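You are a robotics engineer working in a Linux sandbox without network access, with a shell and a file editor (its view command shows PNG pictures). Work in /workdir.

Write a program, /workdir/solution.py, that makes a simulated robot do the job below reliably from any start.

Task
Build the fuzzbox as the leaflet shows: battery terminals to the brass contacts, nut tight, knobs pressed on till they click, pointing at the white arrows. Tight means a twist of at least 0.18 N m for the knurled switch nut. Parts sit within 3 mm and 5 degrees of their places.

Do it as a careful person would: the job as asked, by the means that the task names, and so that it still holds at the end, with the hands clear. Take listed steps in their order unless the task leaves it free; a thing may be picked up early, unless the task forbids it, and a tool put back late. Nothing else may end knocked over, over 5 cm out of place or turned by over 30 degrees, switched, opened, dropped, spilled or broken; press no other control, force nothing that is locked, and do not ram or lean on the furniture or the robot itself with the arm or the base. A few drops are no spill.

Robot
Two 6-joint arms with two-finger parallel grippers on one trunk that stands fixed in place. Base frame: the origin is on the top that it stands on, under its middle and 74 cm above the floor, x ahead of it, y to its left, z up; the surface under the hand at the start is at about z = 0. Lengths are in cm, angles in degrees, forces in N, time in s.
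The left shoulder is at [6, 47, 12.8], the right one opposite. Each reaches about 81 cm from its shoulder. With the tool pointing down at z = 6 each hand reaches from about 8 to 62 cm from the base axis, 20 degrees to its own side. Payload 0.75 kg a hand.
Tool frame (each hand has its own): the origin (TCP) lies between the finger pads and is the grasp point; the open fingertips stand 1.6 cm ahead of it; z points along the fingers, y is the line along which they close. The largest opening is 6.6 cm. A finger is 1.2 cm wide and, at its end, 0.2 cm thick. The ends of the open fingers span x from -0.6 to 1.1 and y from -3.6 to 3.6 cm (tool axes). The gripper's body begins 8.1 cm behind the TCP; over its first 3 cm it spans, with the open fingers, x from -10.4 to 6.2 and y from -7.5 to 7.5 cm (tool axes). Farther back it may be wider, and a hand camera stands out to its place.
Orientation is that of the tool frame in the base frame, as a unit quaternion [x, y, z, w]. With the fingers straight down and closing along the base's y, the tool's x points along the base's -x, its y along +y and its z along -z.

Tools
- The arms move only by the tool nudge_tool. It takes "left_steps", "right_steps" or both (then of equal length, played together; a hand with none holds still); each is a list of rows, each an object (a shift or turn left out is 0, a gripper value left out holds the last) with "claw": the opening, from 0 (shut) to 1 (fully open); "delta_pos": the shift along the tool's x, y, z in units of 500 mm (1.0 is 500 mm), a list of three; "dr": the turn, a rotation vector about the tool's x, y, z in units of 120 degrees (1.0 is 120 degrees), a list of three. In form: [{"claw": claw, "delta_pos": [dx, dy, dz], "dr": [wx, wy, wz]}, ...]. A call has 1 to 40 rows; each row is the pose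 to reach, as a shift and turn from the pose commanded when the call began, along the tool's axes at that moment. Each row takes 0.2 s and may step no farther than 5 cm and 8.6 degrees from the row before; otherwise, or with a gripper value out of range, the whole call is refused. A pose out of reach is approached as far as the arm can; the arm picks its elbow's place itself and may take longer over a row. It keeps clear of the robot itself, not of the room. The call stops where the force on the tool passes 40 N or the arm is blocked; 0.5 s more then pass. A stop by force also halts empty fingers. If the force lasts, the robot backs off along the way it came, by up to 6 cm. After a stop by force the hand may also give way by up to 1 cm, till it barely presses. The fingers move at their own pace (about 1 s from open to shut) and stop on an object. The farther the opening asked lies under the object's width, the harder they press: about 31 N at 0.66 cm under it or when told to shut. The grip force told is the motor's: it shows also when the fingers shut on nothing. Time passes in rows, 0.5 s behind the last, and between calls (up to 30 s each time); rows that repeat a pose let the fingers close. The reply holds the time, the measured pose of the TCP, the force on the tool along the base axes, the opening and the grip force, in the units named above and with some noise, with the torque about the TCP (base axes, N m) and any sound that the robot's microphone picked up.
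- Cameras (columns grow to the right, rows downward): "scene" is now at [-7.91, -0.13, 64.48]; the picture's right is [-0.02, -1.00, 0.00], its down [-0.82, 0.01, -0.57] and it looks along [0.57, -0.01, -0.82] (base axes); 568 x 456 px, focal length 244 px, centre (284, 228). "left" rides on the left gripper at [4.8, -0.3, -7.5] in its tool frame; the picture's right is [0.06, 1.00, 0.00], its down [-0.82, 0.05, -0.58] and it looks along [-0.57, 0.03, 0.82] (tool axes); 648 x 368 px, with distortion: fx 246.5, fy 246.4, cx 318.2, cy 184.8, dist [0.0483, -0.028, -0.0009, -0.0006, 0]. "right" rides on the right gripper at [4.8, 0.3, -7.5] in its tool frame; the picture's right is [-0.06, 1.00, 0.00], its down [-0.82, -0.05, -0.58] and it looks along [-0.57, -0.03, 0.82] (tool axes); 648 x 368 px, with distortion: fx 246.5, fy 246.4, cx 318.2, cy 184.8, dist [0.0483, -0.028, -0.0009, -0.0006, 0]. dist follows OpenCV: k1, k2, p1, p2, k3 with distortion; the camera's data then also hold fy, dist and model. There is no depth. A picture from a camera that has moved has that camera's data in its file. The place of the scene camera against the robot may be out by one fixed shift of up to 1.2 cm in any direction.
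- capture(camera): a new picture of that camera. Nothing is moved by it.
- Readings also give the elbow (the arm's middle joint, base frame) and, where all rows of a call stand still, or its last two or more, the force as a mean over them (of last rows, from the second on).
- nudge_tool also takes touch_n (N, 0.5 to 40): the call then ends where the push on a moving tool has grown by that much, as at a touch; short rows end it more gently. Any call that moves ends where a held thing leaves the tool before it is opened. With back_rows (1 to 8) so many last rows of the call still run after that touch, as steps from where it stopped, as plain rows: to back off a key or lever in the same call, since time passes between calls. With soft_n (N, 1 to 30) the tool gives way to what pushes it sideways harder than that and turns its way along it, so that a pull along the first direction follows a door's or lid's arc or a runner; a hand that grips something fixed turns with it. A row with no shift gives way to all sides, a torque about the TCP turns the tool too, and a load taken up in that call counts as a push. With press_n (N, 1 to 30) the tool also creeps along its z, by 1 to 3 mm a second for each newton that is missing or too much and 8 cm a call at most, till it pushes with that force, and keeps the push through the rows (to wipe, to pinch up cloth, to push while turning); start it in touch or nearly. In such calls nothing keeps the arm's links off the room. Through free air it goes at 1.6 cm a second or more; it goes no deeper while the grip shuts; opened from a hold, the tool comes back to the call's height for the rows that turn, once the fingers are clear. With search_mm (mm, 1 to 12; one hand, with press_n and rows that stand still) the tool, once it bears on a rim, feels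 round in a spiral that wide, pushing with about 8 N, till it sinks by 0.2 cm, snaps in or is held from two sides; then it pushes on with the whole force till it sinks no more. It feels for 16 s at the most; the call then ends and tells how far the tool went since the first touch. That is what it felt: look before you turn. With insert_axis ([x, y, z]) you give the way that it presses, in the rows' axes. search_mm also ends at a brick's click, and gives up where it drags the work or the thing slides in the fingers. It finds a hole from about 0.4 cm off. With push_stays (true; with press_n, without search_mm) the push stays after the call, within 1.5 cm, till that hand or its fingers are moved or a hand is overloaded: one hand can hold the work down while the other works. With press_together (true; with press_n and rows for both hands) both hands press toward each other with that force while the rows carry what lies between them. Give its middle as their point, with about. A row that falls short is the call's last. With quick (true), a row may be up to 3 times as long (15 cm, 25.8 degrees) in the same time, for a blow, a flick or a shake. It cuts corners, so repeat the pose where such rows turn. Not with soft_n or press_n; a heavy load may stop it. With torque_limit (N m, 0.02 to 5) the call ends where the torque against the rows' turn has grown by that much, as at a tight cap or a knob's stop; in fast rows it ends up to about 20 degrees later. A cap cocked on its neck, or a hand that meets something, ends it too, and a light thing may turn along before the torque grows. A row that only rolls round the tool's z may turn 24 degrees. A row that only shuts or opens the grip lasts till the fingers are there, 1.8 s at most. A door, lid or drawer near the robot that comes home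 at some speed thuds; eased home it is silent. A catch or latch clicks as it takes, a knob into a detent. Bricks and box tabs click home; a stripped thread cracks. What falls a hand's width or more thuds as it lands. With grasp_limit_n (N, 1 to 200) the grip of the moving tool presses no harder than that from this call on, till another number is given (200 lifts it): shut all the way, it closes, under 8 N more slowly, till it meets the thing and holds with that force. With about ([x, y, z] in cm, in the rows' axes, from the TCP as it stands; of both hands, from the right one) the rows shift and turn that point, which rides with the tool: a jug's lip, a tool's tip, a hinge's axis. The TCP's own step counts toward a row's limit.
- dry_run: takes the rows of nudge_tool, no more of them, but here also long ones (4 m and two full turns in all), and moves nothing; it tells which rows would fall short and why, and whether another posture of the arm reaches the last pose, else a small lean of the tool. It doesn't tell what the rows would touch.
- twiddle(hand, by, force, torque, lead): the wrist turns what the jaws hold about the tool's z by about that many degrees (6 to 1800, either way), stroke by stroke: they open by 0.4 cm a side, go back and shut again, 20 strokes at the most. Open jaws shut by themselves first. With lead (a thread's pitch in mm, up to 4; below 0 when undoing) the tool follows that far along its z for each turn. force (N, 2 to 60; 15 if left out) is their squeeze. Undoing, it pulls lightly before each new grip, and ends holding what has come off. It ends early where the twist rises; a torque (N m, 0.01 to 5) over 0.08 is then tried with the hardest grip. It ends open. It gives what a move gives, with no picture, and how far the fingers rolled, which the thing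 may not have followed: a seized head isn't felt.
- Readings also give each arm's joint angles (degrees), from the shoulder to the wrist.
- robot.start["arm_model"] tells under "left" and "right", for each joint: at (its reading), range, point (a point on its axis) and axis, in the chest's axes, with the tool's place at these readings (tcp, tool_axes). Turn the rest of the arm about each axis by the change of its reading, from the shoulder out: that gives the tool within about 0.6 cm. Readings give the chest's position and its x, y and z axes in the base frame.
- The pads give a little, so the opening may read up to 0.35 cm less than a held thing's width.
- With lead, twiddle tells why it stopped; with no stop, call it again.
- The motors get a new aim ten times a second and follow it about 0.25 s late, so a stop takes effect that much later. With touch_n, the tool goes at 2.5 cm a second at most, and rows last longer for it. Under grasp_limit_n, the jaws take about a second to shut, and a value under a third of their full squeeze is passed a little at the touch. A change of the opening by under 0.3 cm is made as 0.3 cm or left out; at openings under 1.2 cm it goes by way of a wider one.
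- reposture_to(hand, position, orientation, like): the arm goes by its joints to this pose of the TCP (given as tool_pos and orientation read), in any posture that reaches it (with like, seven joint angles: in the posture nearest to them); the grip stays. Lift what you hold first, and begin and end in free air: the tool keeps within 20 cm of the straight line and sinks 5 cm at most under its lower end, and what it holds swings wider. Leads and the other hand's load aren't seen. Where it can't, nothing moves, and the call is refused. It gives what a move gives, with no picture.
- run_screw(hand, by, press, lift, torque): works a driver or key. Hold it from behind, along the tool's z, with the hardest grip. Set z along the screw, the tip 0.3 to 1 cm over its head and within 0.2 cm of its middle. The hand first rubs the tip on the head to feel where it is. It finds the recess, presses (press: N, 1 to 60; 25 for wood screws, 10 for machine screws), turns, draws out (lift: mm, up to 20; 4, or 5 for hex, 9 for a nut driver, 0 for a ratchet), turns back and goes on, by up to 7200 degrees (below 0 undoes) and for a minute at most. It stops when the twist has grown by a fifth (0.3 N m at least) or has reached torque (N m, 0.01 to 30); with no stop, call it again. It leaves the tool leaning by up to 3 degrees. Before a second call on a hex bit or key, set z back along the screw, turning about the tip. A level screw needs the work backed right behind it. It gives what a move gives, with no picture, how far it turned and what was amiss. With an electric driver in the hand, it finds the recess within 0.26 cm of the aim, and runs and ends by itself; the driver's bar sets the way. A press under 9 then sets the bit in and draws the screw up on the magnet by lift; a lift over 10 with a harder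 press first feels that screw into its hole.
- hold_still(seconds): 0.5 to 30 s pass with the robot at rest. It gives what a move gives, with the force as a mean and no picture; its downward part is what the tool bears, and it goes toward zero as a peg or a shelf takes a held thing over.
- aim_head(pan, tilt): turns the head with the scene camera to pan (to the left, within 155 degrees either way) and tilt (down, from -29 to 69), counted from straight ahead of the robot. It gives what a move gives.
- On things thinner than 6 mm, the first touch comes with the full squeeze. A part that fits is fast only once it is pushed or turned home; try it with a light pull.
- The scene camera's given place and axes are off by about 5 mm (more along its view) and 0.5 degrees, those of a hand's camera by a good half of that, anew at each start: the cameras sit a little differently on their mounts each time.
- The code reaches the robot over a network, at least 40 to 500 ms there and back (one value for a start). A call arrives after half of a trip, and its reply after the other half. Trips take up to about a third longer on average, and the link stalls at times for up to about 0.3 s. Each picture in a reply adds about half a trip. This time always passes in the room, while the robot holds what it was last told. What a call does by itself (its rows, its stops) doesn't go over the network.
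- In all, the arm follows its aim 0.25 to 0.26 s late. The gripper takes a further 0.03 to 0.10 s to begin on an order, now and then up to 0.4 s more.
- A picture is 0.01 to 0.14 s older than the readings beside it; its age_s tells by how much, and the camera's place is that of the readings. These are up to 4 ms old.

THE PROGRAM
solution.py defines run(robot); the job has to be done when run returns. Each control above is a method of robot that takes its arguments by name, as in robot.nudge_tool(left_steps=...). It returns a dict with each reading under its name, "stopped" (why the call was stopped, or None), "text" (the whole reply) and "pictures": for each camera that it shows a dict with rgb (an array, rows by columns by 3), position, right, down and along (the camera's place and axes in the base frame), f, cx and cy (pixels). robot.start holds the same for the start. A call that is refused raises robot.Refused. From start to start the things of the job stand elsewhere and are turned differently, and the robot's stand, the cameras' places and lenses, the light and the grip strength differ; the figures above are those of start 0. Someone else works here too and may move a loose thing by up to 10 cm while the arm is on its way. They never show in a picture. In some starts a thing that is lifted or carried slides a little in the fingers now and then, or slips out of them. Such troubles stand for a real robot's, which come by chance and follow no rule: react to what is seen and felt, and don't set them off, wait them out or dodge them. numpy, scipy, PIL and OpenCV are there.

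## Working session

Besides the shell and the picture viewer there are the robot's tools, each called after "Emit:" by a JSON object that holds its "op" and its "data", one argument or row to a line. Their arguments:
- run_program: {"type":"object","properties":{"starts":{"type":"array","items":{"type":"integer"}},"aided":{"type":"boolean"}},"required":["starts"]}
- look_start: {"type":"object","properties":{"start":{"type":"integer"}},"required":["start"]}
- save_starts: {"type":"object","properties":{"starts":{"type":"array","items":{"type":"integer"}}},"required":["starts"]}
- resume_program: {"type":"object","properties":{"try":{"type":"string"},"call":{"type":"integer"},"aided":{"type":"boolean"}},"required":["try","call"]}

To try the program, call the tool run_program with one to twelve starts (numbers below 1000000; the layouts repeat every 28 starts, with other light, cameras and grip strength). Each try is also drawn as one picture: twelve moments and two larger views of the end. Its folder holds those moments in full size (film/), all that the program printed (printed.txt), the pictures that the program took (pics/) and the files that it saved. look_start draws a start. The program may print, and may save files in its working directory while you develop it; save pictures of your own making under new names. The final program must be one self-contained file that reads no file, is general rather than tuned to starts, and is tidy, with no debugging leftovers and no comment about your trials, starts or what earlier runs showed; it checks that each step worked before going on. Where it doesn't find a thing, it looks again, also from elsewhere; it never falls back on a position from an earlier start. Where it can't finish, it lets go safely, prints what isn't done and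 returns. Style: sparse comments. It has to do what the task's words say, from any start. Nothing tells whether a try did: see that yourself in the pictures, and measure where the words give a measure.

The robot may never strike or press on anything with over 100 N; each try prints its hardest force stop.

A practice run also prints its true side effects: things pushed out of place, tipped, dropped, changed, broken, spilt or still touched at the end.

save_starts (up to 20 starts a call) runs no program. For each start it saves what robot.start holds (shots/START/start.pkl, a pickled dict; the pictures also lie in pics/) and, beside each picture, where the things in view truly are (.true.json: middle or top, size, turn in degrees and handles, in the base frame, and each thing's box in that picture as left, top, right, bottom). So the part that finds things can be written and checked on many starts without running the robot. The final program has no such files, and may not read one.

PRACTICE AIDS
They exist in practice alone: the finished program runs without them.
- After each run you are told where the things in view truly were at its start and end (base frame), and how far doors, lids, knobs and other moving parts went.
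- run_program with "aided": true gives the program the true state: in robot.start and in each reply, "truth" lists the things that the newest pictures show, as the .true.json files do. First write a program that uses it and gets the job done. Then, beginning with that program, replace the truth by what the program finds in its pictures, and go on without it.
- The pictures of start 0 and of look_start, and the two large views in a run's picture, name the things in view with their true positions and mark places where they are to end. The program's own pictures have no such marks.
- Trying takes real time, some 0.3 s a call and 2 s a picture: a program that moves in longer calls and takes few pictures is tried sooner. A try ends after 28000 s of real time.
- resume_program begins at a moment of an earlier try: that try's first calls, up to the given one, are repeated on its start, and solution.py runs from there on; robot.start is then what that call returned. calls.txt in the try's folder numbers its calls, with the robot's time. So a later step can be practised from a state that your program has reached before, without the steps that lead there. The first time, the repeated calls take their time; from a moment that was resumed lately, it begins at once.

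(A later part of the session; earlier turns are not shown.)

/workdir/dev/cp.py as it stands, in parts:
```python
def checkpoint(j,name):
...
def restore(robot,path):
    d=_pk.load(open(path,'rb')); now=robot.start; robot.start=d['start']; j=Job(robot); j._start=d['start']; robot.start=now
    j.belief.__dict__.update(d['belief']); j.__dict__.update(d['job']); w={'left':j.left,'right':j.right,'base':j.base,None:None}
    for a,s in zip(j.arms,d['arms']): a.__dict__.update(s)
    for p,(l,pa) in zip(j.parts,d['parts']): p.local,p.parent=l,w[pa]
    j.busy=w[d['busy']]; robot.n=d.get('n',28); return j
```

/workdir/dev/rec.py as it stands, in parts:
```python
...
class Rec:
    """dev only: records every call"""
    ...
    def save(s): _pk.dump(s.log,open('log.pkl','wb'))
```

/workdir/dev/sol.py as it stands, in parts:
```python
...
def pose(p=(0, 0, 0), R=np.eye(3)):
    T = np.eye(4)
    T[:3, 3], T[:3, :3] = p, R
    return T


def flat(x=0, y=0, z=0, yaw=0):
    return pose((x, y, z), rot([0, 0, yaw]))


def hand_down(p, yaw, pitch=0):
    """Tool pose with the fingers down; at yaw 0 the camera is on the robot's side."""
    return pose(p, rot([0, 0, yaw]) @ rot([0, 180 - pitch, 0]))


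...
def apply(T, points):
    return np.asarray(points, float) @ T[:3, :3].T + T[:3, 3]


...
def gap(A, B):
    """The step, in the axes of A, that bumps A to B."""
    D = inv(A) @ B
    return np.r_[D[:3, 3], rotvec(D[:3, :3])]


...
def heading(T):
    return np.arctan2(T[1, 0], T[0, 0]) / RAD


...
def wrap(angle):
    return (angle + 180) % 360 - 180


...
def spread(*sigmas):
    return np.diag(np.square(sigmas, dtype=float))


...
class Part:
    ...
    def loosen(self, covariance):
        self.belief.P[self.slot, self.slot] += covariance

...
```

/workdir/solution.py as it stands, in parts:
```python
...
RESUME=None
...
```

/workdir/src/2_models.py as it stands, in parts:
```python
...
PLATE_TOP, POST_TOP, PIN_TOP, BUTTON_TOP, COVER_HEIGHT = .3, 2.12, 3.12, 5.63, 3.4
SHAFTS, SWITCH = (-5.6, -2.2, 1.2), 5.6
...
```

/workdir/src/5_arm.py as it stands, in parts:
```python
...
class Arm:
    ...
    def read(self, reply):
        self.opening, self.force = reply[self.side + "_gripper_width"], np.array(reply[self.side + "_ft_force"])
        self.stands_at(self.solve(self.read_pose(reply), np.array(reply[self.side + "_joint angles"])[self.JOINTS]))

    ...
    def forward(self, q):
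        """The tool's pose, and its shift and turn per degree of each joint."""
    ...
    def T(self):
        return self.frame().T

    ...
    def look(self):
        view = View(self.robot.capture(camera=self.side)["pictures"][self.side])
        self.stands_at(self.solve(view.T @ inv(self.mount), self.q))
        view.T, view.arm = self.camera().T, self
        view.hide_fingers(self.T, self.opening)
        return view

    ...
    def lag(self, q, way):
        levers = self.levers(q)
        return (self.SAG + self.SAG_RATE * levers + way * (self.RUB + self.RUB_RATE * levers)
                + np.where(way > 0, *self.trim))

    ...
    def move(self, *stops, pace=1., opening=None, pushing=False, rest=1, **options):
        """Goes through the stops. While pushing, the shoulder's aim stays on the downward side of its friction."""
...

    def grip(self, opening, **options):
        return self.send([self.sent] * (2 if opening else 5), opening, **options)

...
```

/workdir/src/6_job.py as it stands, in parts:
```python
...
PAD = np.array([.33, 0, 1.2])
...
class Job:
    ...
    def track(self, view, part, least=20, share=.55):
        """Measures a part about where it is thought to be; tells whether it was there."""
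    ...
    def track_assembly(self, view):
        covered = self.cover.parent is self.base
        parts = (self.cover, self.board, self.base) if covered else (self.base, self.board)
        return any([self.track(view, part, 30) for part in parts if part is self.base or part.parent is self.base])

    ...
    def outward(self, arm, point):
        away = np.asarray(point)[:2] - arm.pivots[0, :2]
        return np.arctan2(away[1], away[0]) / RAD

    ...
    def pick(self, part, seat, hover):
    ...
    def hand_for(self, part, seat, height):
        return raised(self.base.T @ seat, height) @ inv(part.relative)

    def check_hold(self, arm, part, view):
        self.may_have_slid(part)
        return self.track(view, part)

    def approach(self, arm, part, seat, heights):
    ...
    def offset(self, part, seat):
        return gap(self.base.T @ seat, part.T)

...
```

```bash
cd /workdir && cat src/6_job.py; cat dev/x2.py dev/hooks.py dev/cp.py dev/rec.py dev/build.py dev/show.py dev/d.py
```

```text
# ---------------------------------------------------------------- the job

MAT_Z = 1.1
PAD = np.array([.33, 0, 1.2])
FULLY_OPEN = 6.6


def gripper_points(opening):
    points = [corner for side in (1, -1) for z in (1.7, 1, .2, -.6, -1.5, -2.5)
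              for corner in finger_section(side, opening, z)]
    points += [(x, side * (opening / 2 + y), z) for side in (1, -1) for x in (-2.5, 2) for y, z in ((3, -3), (5, -5))]
    return np.array(points + [(x, y, -8.1) for x in (-10.4, -2, 6.2) for y in (-7.5, 0, 7.5)] + [(6.5, 0, -6)])


def pointer_turn(view, T):
    """How far a knob's white line is turned from where the pose T has it."""
    turns = np.arange(-180, 180, 3)
    line = np.c_[np.zeros(8), np.linspace(.3, .75, 8), np.full(8, 1.7)]
    uv = np.array([view.project(apply(T @ flat(yaw=turn), line)) for turn in turns])
    return turns[(sample(view.image, uv).min(2) * view.shows(uv)).mean(1).argmax()]


class Job:
    def __init__(self, robot):
        self.robot, self.belief = robot, Belief()
        self.arms = self.left, self.right = Arm(robot, "left", self.belief), Arm(robot, "right", self.belief)
        self.base = Part(self.belief, "base", base_model(), (16, 5.8, PIN_TOP))
        self.battery = Part(self.belief, "battery", battery_model(), (4.8, 2.6, 1.75), grip=(.15, 0, 1))
        self.board = Part(self.belief, "circuit board", board_model(), (11, 4.4, 2.9), grip=(0, 0, .08))
        self.cover = Part(self.belief, "cover", cover_model(), (16, 5.8, COVER_HEIGHT), grip=(0, 0, 2.4))
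        self.nut = Part(self.belief, "nut", nut_model(), (2.8, 2.8, 1.2), grip=(0, 0, .8))
        self.knobs = [Part(self.belief, "knob", knob_model(), (2, 2, 1.7), grip=(0, 0, 1)) for _ in SHAFTS]
        self.parts = [self.base, self.battery, self.board, self.cover, self.nut, *self.knobs]
        self.far_edge, self.base_in_scene, self.busy = np.inf, None, None

    # ---- seeing

    def known(self, but=None):
        return [part for part in self.parts if part.local is not None and part is not but]

    def fit(self, view, part, turns=None):
        camera = view.arm.camera()
        view.T = camera.T
        others = [(other.model, other.T) for other in self.known(but=part)]
        return Fit(view, part.model, part.T, self.belief.covariance(camera.inverse() @ part.frame()), others, turns)

    def track(self, view, part, least=20, share=.55):
        """Measures a part about where it is thought to be; tells whether it was there."""
        fit = self.fit(view, part, [0] if part.round else None)
        there = fit.count >= least and fit.share >= share and fit.surprise < 7
        self.debug(view, part, fit, there)
        if there:
            self.belief.update(view.arm.camera().inverse() @ part.frame(), gap(part.T, fit.T), fit.info)
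            view.T = view.arm.camera().T
        return there

    def debug(self, view, part, fit, good):
        pass

    def track_assembly(self, view):
        covered = self.cover.parent is self.base
        parts = (self.cover, self.board, self.base) if covered else (self.base, self.board)
        return any([self.track(view, part, 30) for part in parts if part is self.base or part.parent is self.base])

    def see_fingers(self, view):
        arm = view.arm
        hand = self.belief.frame(arm.mount, arm.mount_error).inverse()
        view.T, view.free[:] = arm.camera().T, True
        fit = Fit(view, fingers_model(arm.opening), arm.T, self.belief.covariance(hand), turns=[0])
        if fit.count > 20 and fit.share > .7:
            self.belief.update(hand, gap(arm.T, fit.T), fit.info)
        view.T = arm.camera().T
        view.hide_fingers(arm.T, arm.opening)

    def rest_height(self, part):
        return MAT_Z + (1 if part is self.board else 0)

    def lay(self, part, xy, yaw, doubt=1., turn=5.):
        """Takes a part to be lying loose at about this place."""
        slant = 6 if part is self.cover else .4
        part.put(flat(*xy, self.rest_height(part), yaw), spread(doubt, doubt, .05 * slant + .04, slant, slant, turn))

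    def unclaimed(self, part, spots):
        def claimed(xy):
            return any(other.distance([(*xy, other.T[2, 3] + .5)])[0] < .3 for other in self.known(but=part)
                       if other.size[0] >= part.size[0] and not isinstance(other.parent, Arm))
        return [(xy, yaw) for xy, yaw in spots if not claimed(xy)]

    def overview(self):
        for arm in self.arms:
            self.park(arm)
        view = View(self.robot.capture(camera="scene")["pictures"]["scene"])
        if self.base_in_scene is not None:
            view.T[:2, 3] += self.base.T[:2, 3] - self.base_in_scene
        return Plan(view, MAT_Z + 1.1)

    def find_base(self):
        self.robot.aim_head(pan=3, tilt=57)
        plan = self.overview()
        xy, yaw = plan.spots("base", plan.far_edge())[0]
        self.base.put(flat(*xy, MAT_Z + .32, -90 + wrap(2 * (yaw + 90)) / 2), spread(1, 1, .15, .1, .1, 3))
        self.base_in_scene = xy

    def survey(self):
        """Finds the loose parts roughly, from above."""
        plan = self.overview()
        self.far_edge = plan.far_edge()
        loose = [part for part in self.parts[1:] if part.parent is None]
        for part in loose:
            part.local = None
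        for part in sorted(loose, key=lambda part: -part.size[0]):
            for xy, yaw in self.unclaimed(part, plan.spots(part.name, self.far_edge))[:1]:
                self.lay(part, xy, yaw)

    def recognise(self, view, part):
        """Finds a loose part anywhere near where it was, whichever way it is turned."""
        was, fits = part.T[:2, 3], []
        spots = self.unclaimed(part, Plan(view, self.rest_height(part) + part.size[2] * .6).spots(part.name))
        spots = sorted(spots, key=lambda spot: norm(spot[0] - was))[:2] + [(was, heading(part.T))]
        for xy, yaw in spots:
            long = part.size[0] > 10
            for guess in (yaw, yaw + 180) if long else (yaw,):
                self.lay(part, xy, guess, 1 if long else .6, 8 if long else 180)
                fits.append(self.fit(view, part, None if long else [0] if part.round else range(0, 360, 10)))
            best = max(fits, key=lambda fit: fit.share * (fit.count > 20))
            self.lay(part, best.T[:2, 3], heading(best.T), .5, 4)
            if part.name == "knob":
                self.lay(part, best.T[:2, 3], heading(best.T) + pointer_turn(view, best.T), .5, 6)
            if self.track(view, part, 25, .65):
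                return True
        self.lay(part, was, heading(part.T))
        return False

    # ---- moving

    def clearance(self, hand, opening, but=None, loose_only=False):
        points = apply(hand, gripper_points(opening))
        room = [other.distance(points).min() for other in self.known(but)
                if not (loose_only and self.base in (other, other.parent))]
        return min(room + [(self.far_edge + .5 * points[:, 2] - points[:, 0]).min()])

    def ceiling(self, start, end, radius, but=None):
        """The top of the tallest thing within radius of a level line."""
        line = np.linspace(start[:3, 3], end[:3, 3], 30)
        tops = [MAT_Z]
        for other in self.known(but):
            line[:, 2] = other.T[2, 3] + .5
            if not isinstance(other.parent, Arm) and other.distance(line).min() < radius:
                tops.append(other.corners()[:, 2].max())
            if other is self.base and norm(line - apply(other.T, (SWITCH, 0, .5))).min() < radius + 1.5:
                tops.append(other.T[2, 3] + BUTTON_TOP)
        return max(tops)

    def within_reach(self, arm, hand, margin=20):
        q = arm.posture(hand)
        return q is not None and (q + arm.error(q))[2] > margin

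    def travel(self, arm, goal, held=None, **options):
        """Up as far as the things on the way call for, across, and down to the goal."""
        self.take_turn(arm)
        start = arm.T
        points = gripper_points(arm.opening)[:8] if held is None else apply(inv(start), held.corners())
        radius = max(5., norm(points[:, :2]).max() + 1.5)
        level = self.ceiling(start, goal, radius, held) + 1.2
        lifts = [max(0, level - apply(T, points)[:, 2].min()) for T in (start, goal)]
        stops = []
        for T, lift in zip((start, goal), lifts):
            while lift > .3 and not self.within_reach(arm, raised(T, lift), 12):
                lift -= .3
            stops += [raised(T, lift)] if lift > .3 else []
        return arm.move(*stops, goal, **options)

    def park(self, arm):
        side = 1 if arm is self.left else -1
        home = hand_down((27, 35 * side, 20), -30 * side)
        if norm(arm.T[:3, 3] - home[:3, 3]) > 4:
            self.busy = arm
            self.travel(arm, home, opening=FULLY_OPEN, pace=1.3)
        if self.busy is arm:
            self.busy = None

    def take_turn(self, arm):
        if self.busy not in (None, arm):
            self.park(self.busy)
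        self.busy = arm

    def outward(self, arm, point):
        away = np.asarray(point)[:2] - arm.pivots[0, :2]
        return np.arctan2(away[1], away[0]) / RAD

    def look_at(self, arm, point, distance, yaw):
        out = self.outward(arm, point)
        for turn, pitch in [(yaw, 0), (yaw, 12), (yaw, -12), (out, 0), (out, 15), (out, 30), (out + 180, -15)]:
            hand = hand_down(point, turn, pitch) @ pose((-1, 0, -distance))
            if self.within_reach(arm, hand) and self.clearance(hand, FULLY_OPEN) > 1:
                self.travel(arm, hand, opening=FULLY_OPEN)
                return arm.look()
        raise Trouble(f"the {arm.side} hand can't get to look at {np.round(point)}")

    def calibrate(self, arm):
        side = -1 if arm is self.left else 1
        for yaw, pitch, distance in ((30, 20, 14), (-50, -15, 9), (0, 5, 9), (85, 20, 9)):
            hand = hand_down(apply(self.base.T, (side, 0, 1)), side * yaw, pitch) @ pose((-1, 0, -distance))
            if self.within_reach(arm, hand):
                self.take_turn(arm)
                arm.move(hand)
                view = arm.look()
                self.see_fingers(view)
                self.track(view, self.base, 60)

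    # ---- picking

    def nearer_arm(self, part):
        return min(self.arms, key=lambda arm: norm(part.T[:2, 3] - arm.pivots[0, :2]))

    def grasps(self, part):
        """Hand poses in the part's frame, each with a cost."""
        for yaw in range(0, 360, 15) if part.round else (0, 180):
            for pitch in (0, 8, -8, 15, -15, 22, -22):
                yield hand_down(part.grip, yaw, pitch) @ pose(-PAD), abs(pitch) / 10

    def plan_grasp(self, part, seat, hover):
        """The arm and grasp that serve both for taking the part and for putting it on its seat."""
        options, opening = [], min(FULLY_OPEN, part.size[1] + 1.3)
        for grasp, cost in self.grasps(part):
            for arm in self.arms:
                there = seat @ grasp
                if part is self.nut:
                    there = flat(*seat[:3, 3], self.outward(arm, seat[:3, 3])) @ hand_down(part.grip, 0) @ pose(-PAD)
                rolls = [wrap(heading(T) - 180 - self.outward(arm, T[:3, 3])) for T in (part.T @ grasp, there)]
                options.append((cost + (norm(rolls) / 170) ** 2 + (arm is not self.nearer_arm(part)), arm, grasp, there))
        best = (np.inf, None, None)
        for cost, arm, grasp, there in sorted(options, key=lambda option: option[0]):
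            if cost >= best[0]:
                break
            here = part.T @ grasp
            room = min(self.clearance(here, opening, part), self.clearance(there, opening, part, True))
            cost += 6 * max(0, 1 - room) ** 2
            if room > .1 and cost < best[0] and all(self.within_reach(arm, T) for T in (
                    raised(there, hover), raised(here, 4), there, here)):
                best = (cost, arm, grasp)
        return best[1:]

    def pick(self, part, seat, hover):
        arm = self.nearer_arm(part)
        top = apply(part.T, (0, 0, part.size[2]))
        yaw = self.outward(arm, top) / 2
        if part.size[0] > 10:
            yaw += wrap(2 * (heading(part.T) - yaw)) / 2
        if not self.recognise(self.look_at(arm, top, 9 if part.size[0] > 10 else 7, yaw), part):
            raise Trouble(f"the {part.name} is not where it was")
        arm, grasp = self.plan_grasp(part, seat, hover)
        if arm is None:
            raise Trouble(f"no way to take the {part.name}")
        opening = min(FULLY_OPEN, part.size[1] + 1.3)
        self.travel(arm, raised(part.T @ grasp, min(3.5, part.size[2] - part.grip[2] + 1.8)), opening=opening)
        if not self.track(arm.look(), part):
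            raise Trouble(f"the {part.name} has moved")
        arm.reach(raised(part.T @ grasp, 1.1), across=.2, along=.4, tries=2)
        arm.reach(part.T @ grasp)
        self.track(arm.look(), part)
        held = inv(arm.T) @ part.T
        arm.grip(0)
        print("gripped", arm.opening)
        if abs(arm.opening - part.size[1]) > .5:
            arm.grip(opening)
            raise Trouble(f"the {part.name} is not in the hand")
        held[1, 3] -= apply(held, part.grip)[1]
        part.put(held, np.zeros((6, 6)), arm)
        self.may_have_slid(part)
        arm.move(raised(arm.T, 2))
        self.track(arm.look(), part)
        return arm

    def may_have_slid(self, part):
        A = adjoint(inv(pose(PAD)) @ part.relative)
        part.loosen(A @ spread(.12, .04, .12, .7, 2.5, 3 if part.round else .7) @ A.T)

    # ---- placing

    def hand_for(self, part, seat, height):
        return raised(self.base.T @ seat, height) @ inv(part.relative)

    def check_hold(self, arm, part, view):
        self.may_have_slid(part)
        return self.track(view, part)

    def approach(self, arm, part, seat, heights):
        for i, height in enumerate(heights):
            if i == 0:
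                self.travel(arm, self.hand_for(part, seat, height), part)
            else:
                arm.move(self.hand_for(part, seat, height))
            view = arm.look()
            self.check_hold(arm, part, view)
            self.track_assembly(view)

    def offset(self, part, seat):
        return gap(self.base.T @ seat, part.T)

    def release(self, arm, part, opening):
        local = inv(self.base.T) @ part.T
        arm.grip(opening)
        part.put(local, spread(.1, .1, .15, 2, 2, 2), self.base)
        arm.move(raised(arm.T, 3.5))
        view = arm.look()
        self.track_assembly(view)
        return self.track(view, part)


def lower(j,arm,part,seat,depths):
    for h in depths:
        arm.move(j.hand_for(part,seat,h),pushing=True,rest=2); print('   offset',j.offset(part,seat))
    v=arm.look(); j.check_hold(arm,part,v); j.track_assembly(v); print('   seen offset',j.offset(part,seat))
def run(robot):
    robot=Rec(robot)
    try:
        j=Job(robot); j._start=robot.start
        j.find_base()
        for a in (j.right,j.left): j.calibrate(a)
        j.survey()
        checkpoint(j,'a')
        for part,seat,hs,ds,op in ((j.battery,flat(BATTERY_X,0,PLATE_TOP),(3.5,2.2),(1.3,.5,0,-.2),3.6),
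              (j.board,flat(BOARD_X,0,POST_TOP),(4,2.2),(1.3,.5,0,-.2),5.6),(j.cover,flat(0,0,PLATE_TOP),(6.3,4),(2.6,1.8,1.2,.5,0,-.2),6.6)):
            arm=j.pick(part,j.base.T@seat,hs[0])
            j.approach(arm,part,seat,hs)
            checkpoint(j,part.name[:3]+'0')
            lower(j,arm,part,seat,ds)
            j.release(arm,part,op); print(part.name,j.offset(part,seat))
            checkpoint(j,part.name[:3]+'1')
    except Exception:
        import traceback; print(traceback.format_exc())
    finally: robot.save()
np.set_printoptions(precision=2,suppress=True,linewidth=200)
def _debug(self, view, part, fit, good):
    rb=self.robot
    print(f"  [{rb.n}] {view.arm.side} {part.name} {'ok ' if good else 'BAD'} n={fit.count}/{fit.expected} share={fit.share:.2f} surprise={fit.surprise:.1f} step={gap(part.T,fit.T)}")
    uv=view.project(apply(fit.T,fit.edges.points)) if hasattr(fit,'edges') else np.zeros((0,2))
    rb.note(kind='fit',part=part.name,side=view.arm.side,good=good,uv=uv.astype(np.float32),found=getattr(fit,'found',[]),rel=inv(view.T)@fit.T,prior=inv(view.T)@part.T,info=fit.info,q=view.arm.q,way=view.arm.way,cam=view.T,hand=view.arm.T,opening=view.arm.opening,parent=getattr(part.parent,'side',getattr(part.parent,'name',None)))
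Job.debug=_debug
_move=Arm.move
def _mv(self,*stops,**k):
    q0,way0=self.q,self.way; r=_move(self,*stops,**k)
    e=self.T[:3,3]-stops[-1][:3,3]; a=rotvec(self.T[:3,:3]@stops[-1][:3,:3].T)
    print(f"[{self.robot.n}] t={r['clock']:.1f} {self.side} to {stops[-1][:3,3]} yaw {wrap(heading(stops[-1])-180):.0f} err {e} {a} f {self.force} w {self.opening} {r['stopped'] or ''}")
    self.robot.note(kind='move',side=self.side,q0=q0,q=self.q,way0=way0,way=self.way,aim=self.solve(self.sent,self.q),goal=self.posture(stops[-1]),err=np.r_[e,a],clock=r['clock'],force=self.force,trim=self.trim.copy())
    return r
Arm.move=_mv
def checkpoint(j,name):
    rb=j.robot; j.robot=None
    for a in j.arms: a.robot=None
    d=dict(belief=j.belief.__dict__,job={k:getattr(j,k) for k in ('far_edge','base_in_scene')},busy=getattr(j.busy,'side',None),
      arms=[{k:v for k,v in a.__dict__.items() if k not in('belief','robot')} for a in j.arms],
      parts=[(p.local,getattr(p.parent,'side',None if p.parent is None else 'base')) for p in j.parts],start=j._start,n=rb.n)
    _pk.dump(d,open(f'cp_{name}.pkl','wb')); j.robot=rb
    for a in j.arms: a.robot=rb
    print('CHECKPOINT',name,'call',rb.n)
def restore(robot,path):
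    d=_pk.load(open(path,'rb')); now=robot.start; robot.start=d['start']; j=Job(robot); j._start=d['start']; robot.start=now
    j.belief.__dict__.update(d['belief']); j.__dict__.update(d['job']); w={'left':j.left,'right':j.right,'base':j.base,None:None}
    for a,s in zip(j.arms,d['arms']): a.__dict__.update(s)
    for p,(l,pa) in zip(j.parts,d['parts']): p.local,p.parent=l,w[pa]
    j.busy=w[d['busy']]; robot.n=d.get('n',28); return j
import pickle as _pk, time as _tm
class Rec:
    """dev only: records every call"""
    def __init__(s, robot):
        s._r=robot; s.start=robot.start; s.Refused=robot.Refused; s.log=[dict(name='start',args={},reply=s._pack(robot.start))]; s.n=0
    def _pack(s,r):
        r=dict(r); r['pictures']={k:{**p,'rgb':cv2.imencode('.png',p['rgb'])[1]} for k,p in r.get('pictures',{}).items()}
        return r
    def __getattr__(s,name):
        if name.startswith('_'): raise AttributeError(name)
        def call(**k):
            s.n+=1
            r=getattr(s._r,name)(**k); s.log.append(dict(name=name,args=k,reply=s._pack(r),n=s.n)); s.last=r; return r
        return call
    def note(s,**k): s.log.append(dict(name='note',n=s.n,**k))
    def save(s): _pk.dump(s.log,open('log.pkl','wb'))
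import glob,sys
src=''.join(open(f).read() for f in sorted(glob.glob('/workdir/src/[0-9]*.py')))
open('/workdir/dev/sol.py','w').write(src)
tail=sys.argv[1:]; extra=''
if tail:
    resume=None
    if ':' in tail[-1]:
        n,name=tail.pop().split(':'); resume=glob.glob(f'/workdir/runs/{int(n):03d}_*/cp_{name}.pkl')[0]
    extra=f'\nRESUME={resume!r}\n'+''.join('\n\n'+open(f'/workdir/dev/{t}.py').read() for t in ['rec','hooks','cp']+tail)
open('/workdir/solution.py','w').write(src.rstrip()+'\n'+extra)
compile(src+extra,'solution.py','exec')
import sys; sys.path.insert(0,'/workdir/dev')
from d import *
import argparse
a=argparse.ArgumentParser(); a.add_argument('run'); a.add_argument('n',nargs='+',type=int); a.add_argument('-c',type=int,default=2); a.add_argument('-s',type=float,default=1.); a.add_argument('-k',type=int,nargs=4); a.add_argument('-p',action='store_true'); a=a.parse_args()
L=load(a.run); ims=[]
for n in a.n:
    e=[e for e in L if e.get('n')==n and e['name']=='capture'][0]; im=list(unpack(e['reply'])['pictures'].values())[0]['rgb'][...,::-1]
    im=cv2.resize(np.ascontiguousarray(im),None,fx=a.s,fy=a.s,interpolation=cv2.INTER_CUBIC)
    for f in L:
        if f.get('n')==n and f.get('kind')=='fit' and not a.p:
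            for p,h in zip(f['uv'],f['found']): cv2.circle(im,tuple(np.round(((p+.5)*a.s-.5)*16).astype(int)),10,(0,255,0) if h else (0,0,255),-1,cv2.LINE_AA,4)
    if a.k: im=im[int(a.k[1]*a.s):int(a.k[3]*a.s),int(a.k[0]*a.s):int(a.k[2]*a.s)].copy()
    cv2.putText(im,str(n),(5,18),0,.6,(0,255,255),2); ims.append(im)
mont(ims,a.c)
import sys,pickle,glob,json,os; sys.path.insert(0,'/workdir/dev')
from sol import *
from mont import mont
np.set_printoptions(precision=2,suppress=True,linewidth=200)
def unpack(r):
    r=dict(r); r['pictures']={k:{**p,'rgb':cv2.imdecode(p['rgb'],1)} for k,p in r.get('pictures',{}).items()}; return r
def rundir(n): return glob.glob(f'/workdir/runs/{int(n):03d}_*')[0]
def load(n): return pickle.load(open(rundir(n)+'/log.pkl','rb'))
def shot(s):
    return pickle.load(open(f'/workdir/shots/{s}/start.pkl','rb')), json.load(open(glob.glob(f'/workdir/shots/{s}/pics/*scene*.true.json')[0]))['things']
def bgr(v): return np.ascontiguousarray(v.image[...,::-1].astype(np.uint8))
```

View /workdir/start0/pics/000_scene.png

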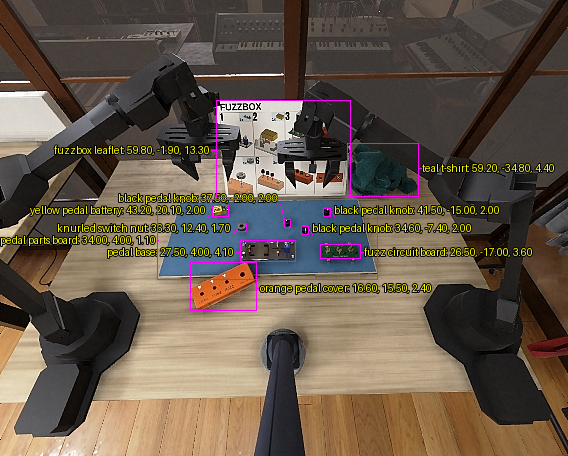

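```bash
cd /workdir && ls runs runs/013_start4 && tail -60 runs/013_start4/printed.txt; cat shots/4/pics/*scene*.true.json | head -150
```

```text
runs:
003_start4
004_start4
005_start4
006_start4
007_start4
008_start3
009_start4
010_start4
011_start4
012_start4
013_start4

runs/013_start4:
calls.txt
cp_a.pkl
cp_bat0.pkl
cp_bat1.pkl
cp_cir0.pkl
cp_cir1.pkl
cp_cov0.pkl
cp_cov1.pkl
film
film.png
log.pkl
pics
printed.txt
solution.py
   offset [ 0.05  0.07  1.06 -0.17 -0.2   0.23]
[64] t=111.2 right to [26.34  6.13  5.33] yaw 89 err [ 0.03  0.06 -0.16] [-0.05 -0.   -0.  ] f [1.9 1.4 2.9] w 4.3 
   offset [-0.06  0.03  0.34  0.   -0.05 -0.  ]
[65] t=112.6 right to [26.34  6.13  4.83] yaw 89 err [0.03 0.11 0.09] [-0.05 -0.01 -0.02] f [ 2.6  5.  12.4] w 4.3 
   offset [-0.1   0.03  0.09  0.01 -0.05 -0.02]
[66] t=114.0 right to [26.34  6.13  4.63] yaw 89 err [0.03 0.1  0.29] [ 0.11 -0.01 -0.11] f [ 1.7  5.6 14.3] w 4.3 
   offset [-0.11  0.03  0.09  0.01  0.11 -0.11]
  [67] right circuit board ok  n=227/237 share=0.96 surprise=0.2 step=[-0.01  0.   -0.   -0.1   0.06  0.03]
  [67] right base ok  n=94/94 share=1.00 surprise=1.3 step=[-0.04  0.04  0.01  0.02  0.29 -0.14]
   seen offset [-0.12 -0.07  0.07 -0.03 -0.05  0.13]
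[69] t=117.4 right to [26.26  6.09  7.86] yaw 90 err [-0.08  0.02 -0.03] [ 0.12  0.08 -0.17] f [ 1.7  4.1 -1.3] w 5.61 
  [70] right base ok  n=133/133 share=1.00 surprise=1.6 step=[ 0.01 -0.03  0.12 -0.04  0.03  0.03]
  [70] right circuit board ok  n=266/284 share=0.94 surprise=0.7 step=[-0.02 -0.   -0.11 -0.2   0.12  0.01]
  [70] right circuit board ok  n=265/283 share=0.94 surprise=0.2 step=[-0.    0.   -0.01 -0.    0.01  0.  ]
circuit board [-0.14 -0.08 -0.04 -0.22  0.08  0.14]
CHECKPOINT cir1 call 70
[71] t=122.1 right to [ 27. -35.  20.] yaw 30 err [-0.2   0.27 -0.05] [0.49 0.66 0.32] f [3.9 2.7 1.3] w 6.6 
[72] t=124.3 left to [33.1  29.88 13.5 ] yaw 5 err [-0.11 -0.08 -0.15] [-0.18  0.21 -0.1 ] f [-4.2  3.6 -1.1] w 6.6 
  [73] left cover BAD n=135/221 share=0.61 surprise=0.7 step=[-0.    0.01 -0.16  3.12  0.02 -0.01]
  [73] left cover ok  n=197/198 share=0.99 surprise=0.5 step=[-0.    0.   -0.17 -0.83 -0.15 -0.  ]
[74] t=129.6 left to [31.92 29.34  7.35] yaw 4 err [ 0.08 -0.09  0.1 ] [-0.26 -0.02  0.36] f [2.  0.8 3.3] w 6.6 
  [75] left cover ok  n=224/227 share=0.99 surprise=1.5 step=[ 0.09  0.07 -0.    0.19 -0.26  0.04]
[76] t=131.2 left to [31.99 29.39  5.65] yaw 4 err [ 0.02 -0.11  0.  ] [-0.32  0.1   0.04] f [ 1.  -0.9  3.2] w 6.6 
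[77] t=132.4 left to [31.99 29.39  4.55] yaw 4 err [-0.02 -0.11  0.03] [-0.16 -0.14  0.08] f [ 1.  -0.5  2.5] w 6.6 
  [78] left cover ok  n=158/209 share=0.76 surprise=1.3 step=[0.02 0.05 0.01 0.17 0.07 0.07]
gripped 5.74
[80] t=136.0 left to [31.96 29.29  6.54] yaw 4 err [ 0.02 -0.02 -0.27] [ 0.3   0.39 -0.05] f [ 0.4 -0.5 -6.4] w 5.74 
  [81] left cover ok  n=133/203 share=0.66 surprise=1.5 step=[ 0.06 -0.02  0.06 -0.96 -0.67  0.12]
[82] t=141.1 left to [26.32  3.63 11.53] yaw -91 err [ 0.24  0.18 -0.17] [ 0.77 -0.28 -0.12] f [-3.3  6.9 -2.6] w 5.74 
  [83] left cover ok  n=187/200 share=0.94 surprise=0.9 step=[-0.03  0.03 -0.03  0.72  0.65 -0.01]
  [83] left base BAD n=0/0 share=0.00 surprise=0.0 step=[0. 0. 0. 0. 0. 0.]
  [83] left circuit board BAD n=0/0 share=0.00 surprise=0.0 step=[0. 0. 0. 0. 0. 0.]
[84] t=142.8 left to [26.33  3.64  9.26] yaw -91 err [ 0.11  0.   -0.09] [ 0.35 -0.44 -0.08] f [ 0.  -1.1  2.2] w 5.74 
  [85] left cover ok  n=186/201 share=0.93 surprise=0.3 step=[ 0.01  0.01 -0.    0.17  0.04  0.01]
  [85] left base BAD n=0/0 share=0.00 surprise=0.0 step=[0. 0. 0. 0. 0. 0.]
  [85] left circuit board BAD n=0/0 share=0.00 surprise=0.0 step=[0. 0. 0. 0. 0. 0.]
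CHECKPOINT cov0 call 85
[86] t=144.7 left to [26.33  3.65  7.87] yaw -91 err [ 0.06  0.04 -0.03] [ 0.46 -0.05 -0.04] f [-0.8 -1.5  1.4] w 5.74 
   offset [-0.06  0.07  2.57  0.04  0.46 -0.05]
[87] t=146.1 left to [26.33  3.65  7.07] yaw -91 err [0.08 0.05 0.04] [ 0.46 -0.05 -0.03] f [ 0.3 -0.8  1. ] w 5.74 
   offset [-0.07  0.09  1.84  0.05  0.46 -0.03]
[88] t=147.5 left to [26.33  3.65  6.47] yaw -91 err [0.08 0.05 0.06] [ 0.46 -0.06 -0.01] f [ 0.5 -1.3  1.9] w 5.74 
   offset [-0.08  0.09  1.27  0.05  0.46 -0.01]
[89] t=148.8 left to [26.33  3.65  5.77] yaw -91 err [0.07 0.09 0.07] [0.38 0.02 0.01] f [ 0.7 -2.4  1.5] w 5.74 
   offset [-0.12  0.07  0.57 -0.02  0.38  0.  ]
[90] t=150.2 left to [26.33  3.65  5.27] yaw -91 err [0.01 0.02 0.09] [ 0.31 -0.07  0.02] f [ 1.3 -1.2  1.3] w 5.74 
   offset [-0.04  0.01  0.09  0.07  0.31  0.02]
[91] t=151.6 left to [26.33  3.65  5.07] yaw -91 err [0.01 0.01 0.16] [ 0.31 -0.07  0.02] f [ 1.4 -1.5  2.9] w 5.74 
   offset [-0.03  0.01 -0.04  0.07  0.31  0.02]
  [92] left cover ok  n=176/192 share=0.92 surprise=0.3 step=[ 0.02 -0.    0.01 -0.1  -0.53  0.03]
  [92] left base ok  n=40/49 share=0.82 surprise=1.2 step=[ 0.08  0.05 -0.02  0.03 -0.11  0.05]
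  [92] left circuit board ok  n=35/50 share=0.70 surprise=3.7 step=[-0.03 -0.03  0.2   0.08 -0.15  0.14]
   seen offset [ 0.03 -0.04 -0.11  0.03 -0.05 -0.11]
[94] t=155.0 left to [26.3   3.69  8.57] yaw -91 err [ 0.06  0.08 -0.01] [ 0.13 -0.14  0.  ] f [ 0.8  0.5 -3.6] w 6.6 
  [95] left cover ok  n=216/217 share=1.00 surprise=0.6 step=[-0.03 -0.05  0.03 -0.46 -0.07 -0.07]
  [95] left circuit board BAD n=28/36 share=0.78 surprise=1.7 step=[ 0.02 -0.04  0.08 -0.03 -0.   -0.15]
  [95] left base BAD n=27/31 share=0.87 surprise=1.0 step=[ 0.01 -0.03 -0.05 -0.02  0.03 -0.03]
  [95] left cover ok  n=215/216 share=1.00 surprise=0.1 step=[-0.   -0.    0.   -0.04  0.   -0.  ]
cover [ 0.02 -0.07 -0.07 -0.43 -0.14 -0.18]
CHECKPOINT cov1 call 95
{"time_s": 0.0, "things": [{"name": "yellow pedal battery", "centre": [35.0, 22.1, 2.0], "size": [4.8, 2.6, 1.8], "yaw": -177.0, "tilt": 0, "foot_top_z": [1.1, 2.9], "box": [212, 201, 224, 217]}, {"name": "fuzz circuit board", "centre": [26.5, -17.0, 3.6], "size": [11.0, 4.4, 2.9], "yaw": -90.0, "tilt": 0, "foot_top_z": [2.1, 5.0], "box": [333, 229, 374, 243]}, {"name": "orange pedal cover", "centre": [32.7, 29.5, 2.8], "size": [16.0, 5.8, 3.4], "yaw": 4.0, "tilt": 0, "foot_top_z": [1.1, 4.5], "box": [175, 188, 205, 240]}, {"name": "knurled switch nut", "centre": [38.5, 10.0, 1.7], "size": [2.8, 2.8, 1.2], "yaw": -90.0, "tilt": 0, "foot_top_z": [1.1, 2.3], "box": [255, 196, 264, 205]}, {"name": "black pedal knob", "centre": [37.5, -2.0, 2.0], "size": [2.0, 2.0, 1.7], "yaw": -65.0, "tilt": 0, "foot_top_z": [1.1, 2.8], "box": [295, 199, 302, 208]}, {"name": "black pedal knob", "centre": [41.9, -6.8, 2.0], "size": [2.0, 2.0, 1.7], "yaw": 86.0, "tilt": 0, "foot_top_z": [1.1, 2.8], "box": [311, 189, 318, 197]}, {"name": "black pedal knob", "centre":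 [38.6, -16.3, 2.0], "size": [2.0, 2.0, 1.7], "yaw": -95.0, "tilt": 0, "foot_top_z": [1.1, 2.8], "box": [342, 197, 350, 206]}, {"name": "pedal base", "centre": [27.5, 4.0, 4.1], "size": [16.0, 5.8, 5.9], "yaw": -90.0, "tilt": 0, "foot_top_z": [1.1, 7.0], "box": [249, 221, 306, 242]}, {"name": "pedal parts board", "centre": [34.0, 4.0, 1.1], "size": [62.0, 28.0, 2.1], "yaw": -90.0, "tilt": 0, "foot_top_z": [0.0, 2.1], "box": [163, 178, 392, 261]}, {"name": "fuzzbox leaflet", "centre": [60.0, 3.7, 13.3], "size": [42.0, 19.3, 26.5], "yaw": -89.0, "tilt": 0, "foot_top_z": [0.0, 26.5], "box": [206, 69, 350, 176]}, {"name": "teal t-shirt", "centre": [59.2, -34.8, 4.4], "corners": [[52.7, -49.5, 0.7], [67.6, -44.8, 0.2], [65.5, -27.2, 6.1], [50.2, -27.7, 0.3]], "top_z": 14.4, "own_corners": [[49.8, -35.6, 0.3], [60.2, -32.9, 0.2], [51.1, -47.6, 1.2], [52.3, -28.8, 0.1]], "lies_open": 0.12, "neck": [70.2, -38.0, 0.5], "box": [364, 117, 420, 179]}]}
```

```bash
cd /workdir && python3 - <<'E'
import re
p='src/5_arm.py'; s=open(p).read()
s=s.replace('''    def grip(self, opening, **options):''','''    def resync(self):
        """Gives the arm, which must be in free air, a known aim again."""
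        aim = self.forward(self.q + self.lag(self.q, self.way))[0]
        self.read(self.robot.reposture_to(hand=self.side, position=list(aim[:3, 3]), like=list(np.insert(self.q, 2, 0)),
                                          orientation=list(Rotation.from_matrix(aim[:3, :3]).as_quat())))
        self.sent = aim

    def grip(self, opening, **options):''')
open(p,'w').write(s)
p='src/6_job.py'; s=open(p).read()
s=s.replace('''                yield hand_down(part.grip, yaw, pitch) @ pose(-PAD), abs(pitch) / 10''','''                yield hand_down(part.grip, yaw, pitch) @ pose(-PAD * (part is not self.nut, 1, 1)), abs(pitch) / 10''')
open(p,'w').write(s)
E
cat > dev/x3.py <<'E'
def run(robot):
    robot=Rec(robot)
    try:
        j=restore(robot,RESUME)
        part=j.nut; seat=flat(SWITCH,0,PLATE_TOP+COVER_HEIGHT)
        arm=j.pick(part,j.base.T@seat,3.5)
        # choose yaw so that hand faces outward
        yaw=j.outward(arm,apply(j.base.T,seat[:3,3]))
        seat=seat@flat(yaw=wrap(yaw-(heading(j.hand_for(part,seat,0))-180)))
        j.approach(arm,part,seat,(3.6,2.5))
        checkpoint(j,'nut0')
        for h in (2.1,1.7,1.3,1.0,.8,.6):
            arm.move(j.hand_for(part,seat,h),pushing=True,rest=2); print('   offset',j.offset(part,seat))
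        v=arm.look(); j.check_hold(arm,part,v); j.track_assembly(v); print('   seen offset',j.offset(part,seat))
        checkpoint(j,'nut1')
        for i in range(3):
            r=robot.twiddle(hand=arm.side,by=360,force=15,torque=.25,lead=1.5); print(r['text']); arm.read(r)
            v=arm.look(); j.track_assembly(v); part.loosen(spread(.2,.2,.3,2,2,5)); j.track(v,part); print('   seen offset',j.offset(part,seat), gap(j.base.T@seat,arm.T))
    except Exception:
        import traceback; print(traceback.format_exc())
    finally: robot.save()
E
python3 dev/build.py x3 13:cov1
```

```text
(no output)
```

Emit:
{"op": "resume_program", "data": {
  "try": "013_start4",
  "call": 95
}}

```text
start 4: the program ran to its end; ended at 239 s after 27 calls; force stops 0; side effects: pedal base is still touched; picture: runs/014_start4/film.png
truly, at the start (base frame, cm): yellow pedal battery middle [35.0, 22.1, 2.0], turned -177.0 degrees; fuzz circuit board middle [26.5, -17.0, 3.6], turned -90.0 degrees; orange pedal cover middle [32.7, 29.5, 2.8], turned 4.0 degrees; knurled switch nut middle [38.5, 10.0, 1.7], turned -90.0 degrees; black pedal knob middle [37.5, -2.0, 2.0], turned -65.0 degrees; black pedal knob middle [41.9, -6.8, 2.0], turned 86.0 degrees; black pedal knob middle [38.6, -16.3, 2.0], turned -95.0 degrees; pedal base middle [27.5, 4.0, 4.1], turned -90.0 degrees; pedal parts board middle [34.0, 4.0, 1.1], turned -90.0 degrees; fuzzbox leaflet middle [60.0, 3.7, 13.3], turned -89.0 degrees; teal t-shirt middle [59.2, -34.8, 4.4], its own corners (two of the hem, then the upper outer ends) [[49.8, -35.6, 0.3], [60.2, -32.9, 0.2], [51.1, -47.6, 1.2], [52.3, -28.8, 0.1]], the middle of its top edge [70.2, -38.0, 0.5], 12% lying open
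truly, at the end (base frame, cm): fuzz circuit board middle [27.5, 5.8, 5.0], turned -89.0 degrees; orange pedal cover middle [27.5, 3.9, 3.4], turned -90.0 degrees; knurled switch nut middle [27.5, -1.7, 6.3], turned 17.0 degrees; black pedal knob middle [37.5, -2.0, 2.0], turned -65.0 degrees; black pedal knob middle [38.6, -16.3, 2.0], turned -95.0 degrees; pedal base middle [27.5, 3.9, 4.1], turned -90.0 degrees; pedal parts board middle [34.0, 4.0, 1.1], turned -90.0 degrees; fuzzbox leaflet middle [60.0, 3.7, 13.3], turned -89.0 degrees; teal t-shirt middle [59.2, -34.8, 4.4], its own corners (two of the hem, then the upper outer ends) [[49.8, -35.6, 0.3], [60.2, -32.9, 0.2], [51.1, -47.6, 1.2], [52.3, -28.8, 0.1]], the middle of its top edge [70.2, -38.0, 0.5], 12% lying open
, -0.01]
left_gripper_width: 0.0
left_gripper_force: 0.0
left_joint angles: [67.2, 38.1, 0.0, 60.0, -0.8, 79.4, -162.8]
left_elbow: [15.01, 25.6, 32.7]
right_tool_pos: [28.26, -34.87, 20.29]
right_orientation: [-0.275, 0.961, -0.015, 0.021]
right_ft_force: [0.1, 1.0, 0.9]
right_mean force: [0.23, 0.1, 0.02]
right_wrist_torque: [-0.01, 0.02, 0.0]
right_gripper_width: 6.6
right_gripper_force: 0.0
right_joint angles: [30.3, -21.0, 0.0, 116.2, -2.3, 82.9, -1.4]
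right_elbow: [1.5, -49.59, 42.9]
chest position: [-0.01, 0.01, 12.79]
chest axes: [[1.0, 0.0, 0.0], [0.0, 1.0, 0.0], [0.0, 0.0, 1.0]]
head pan, tilt: [2.9, 57.0]
fingers rolled: 0.0
strokes: 0
stopped: the jaws are shut, and hold nothing
  [120] left cover BAD n=12/12 share=1.00 surprise=0.7 step=[-0.03  0.01 -0.02 -0.    0.07  0.04]
  [120] left circuit board BAD n=0/0 share=0.00 surprise=0.0 step=[0. 0. 0. 0. 0. 0.]
  [120] left base BAD n=0/0 share=0.00 surprise=0.0 step=[0. 0. 0. 0. 0. 0.]
  [120] left nut BAD n=0/0 share=0.00 surprise=0.0 step=[0. 0. 0. 0. 0. 0.]
   seen offset [   0.41    0.66    0.19  -20.57  -25.17 -176.42] [  -0.08    0.06    3.66   89.52 -155.36   -0.17]
clock: 238.1
left_tool_pos: [27.08, -2.44, 8.53]
left_orientation: [0.906, -0.423, 0.02, 0.009]
left_ft_force: [0.1, 0.1, 0.6]
left_mean force: [-0.07, 0.42, 0.03]
left_wrist_torque: [0.02, 0.03, 0.0]
left_gripper_width: 0.0
left_gripper_force: 0.1
left_joint angles: [67.2, 38.1, 0.0, 60.0, -0.8, 79.4, -162.8]
left_elbow: [15.01, 25.6, 32.7]
right_tool_pos: [28.26, -34.87, 20.29]
right_orientation: [-0.275, 0.961, -0.015, 0.021]
right_ft_force: [0.0, -0.2, 0.2]
right_mean force: [0.3, 0.41, -0.29]
right_wrist_torque: [0.06, -0.02, -0.03]
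right_gripper_width: 6.6
right_gripper_force: 0.1
right_joint angles: [30.3, -21.0, 0.0, 116.2, -2.3, 82.9, -1.4]
right_elbow: [1.5, -49.59, 42.9]
chest position: [-0.01, 0.01, 12.79]
chest axes: [[1.0, 0.0, 0.0], [0.0, 1.0, 0.0], [0.0, 0.0, 1.0]]
head pan, tilt: [2.9, 57.0]
fingers rolled: 0.0
strokes: 0
stopped: the jaws are shut, and hold nothing
  [122] left cover BAD n=10/10 share=1.00 surprise=0.9 step=[-0.06  0.01 -0.03 -0.01  0.14  0.04]
  [122] left circuit board BAD n=0/0 share=0.00 surprise=0.0 step=[0. 0. 0. 0. 0. 0.]
  [122] left base BAD n=0/0 share=0.00 surprise=0.0 step=[0. 0. 0. 0. 0. 0.]
  [122] left nut BAD n=0/0 share=0.00 surprise=0.0 step=[0. 0. 0. 0. 0. 0.]
   seen offset [   0.42    0.66    0.18  -20.54  -25.16 -176.43] [  -0.07    0.06    3.66   89.53 -155.38   -0.17]
```

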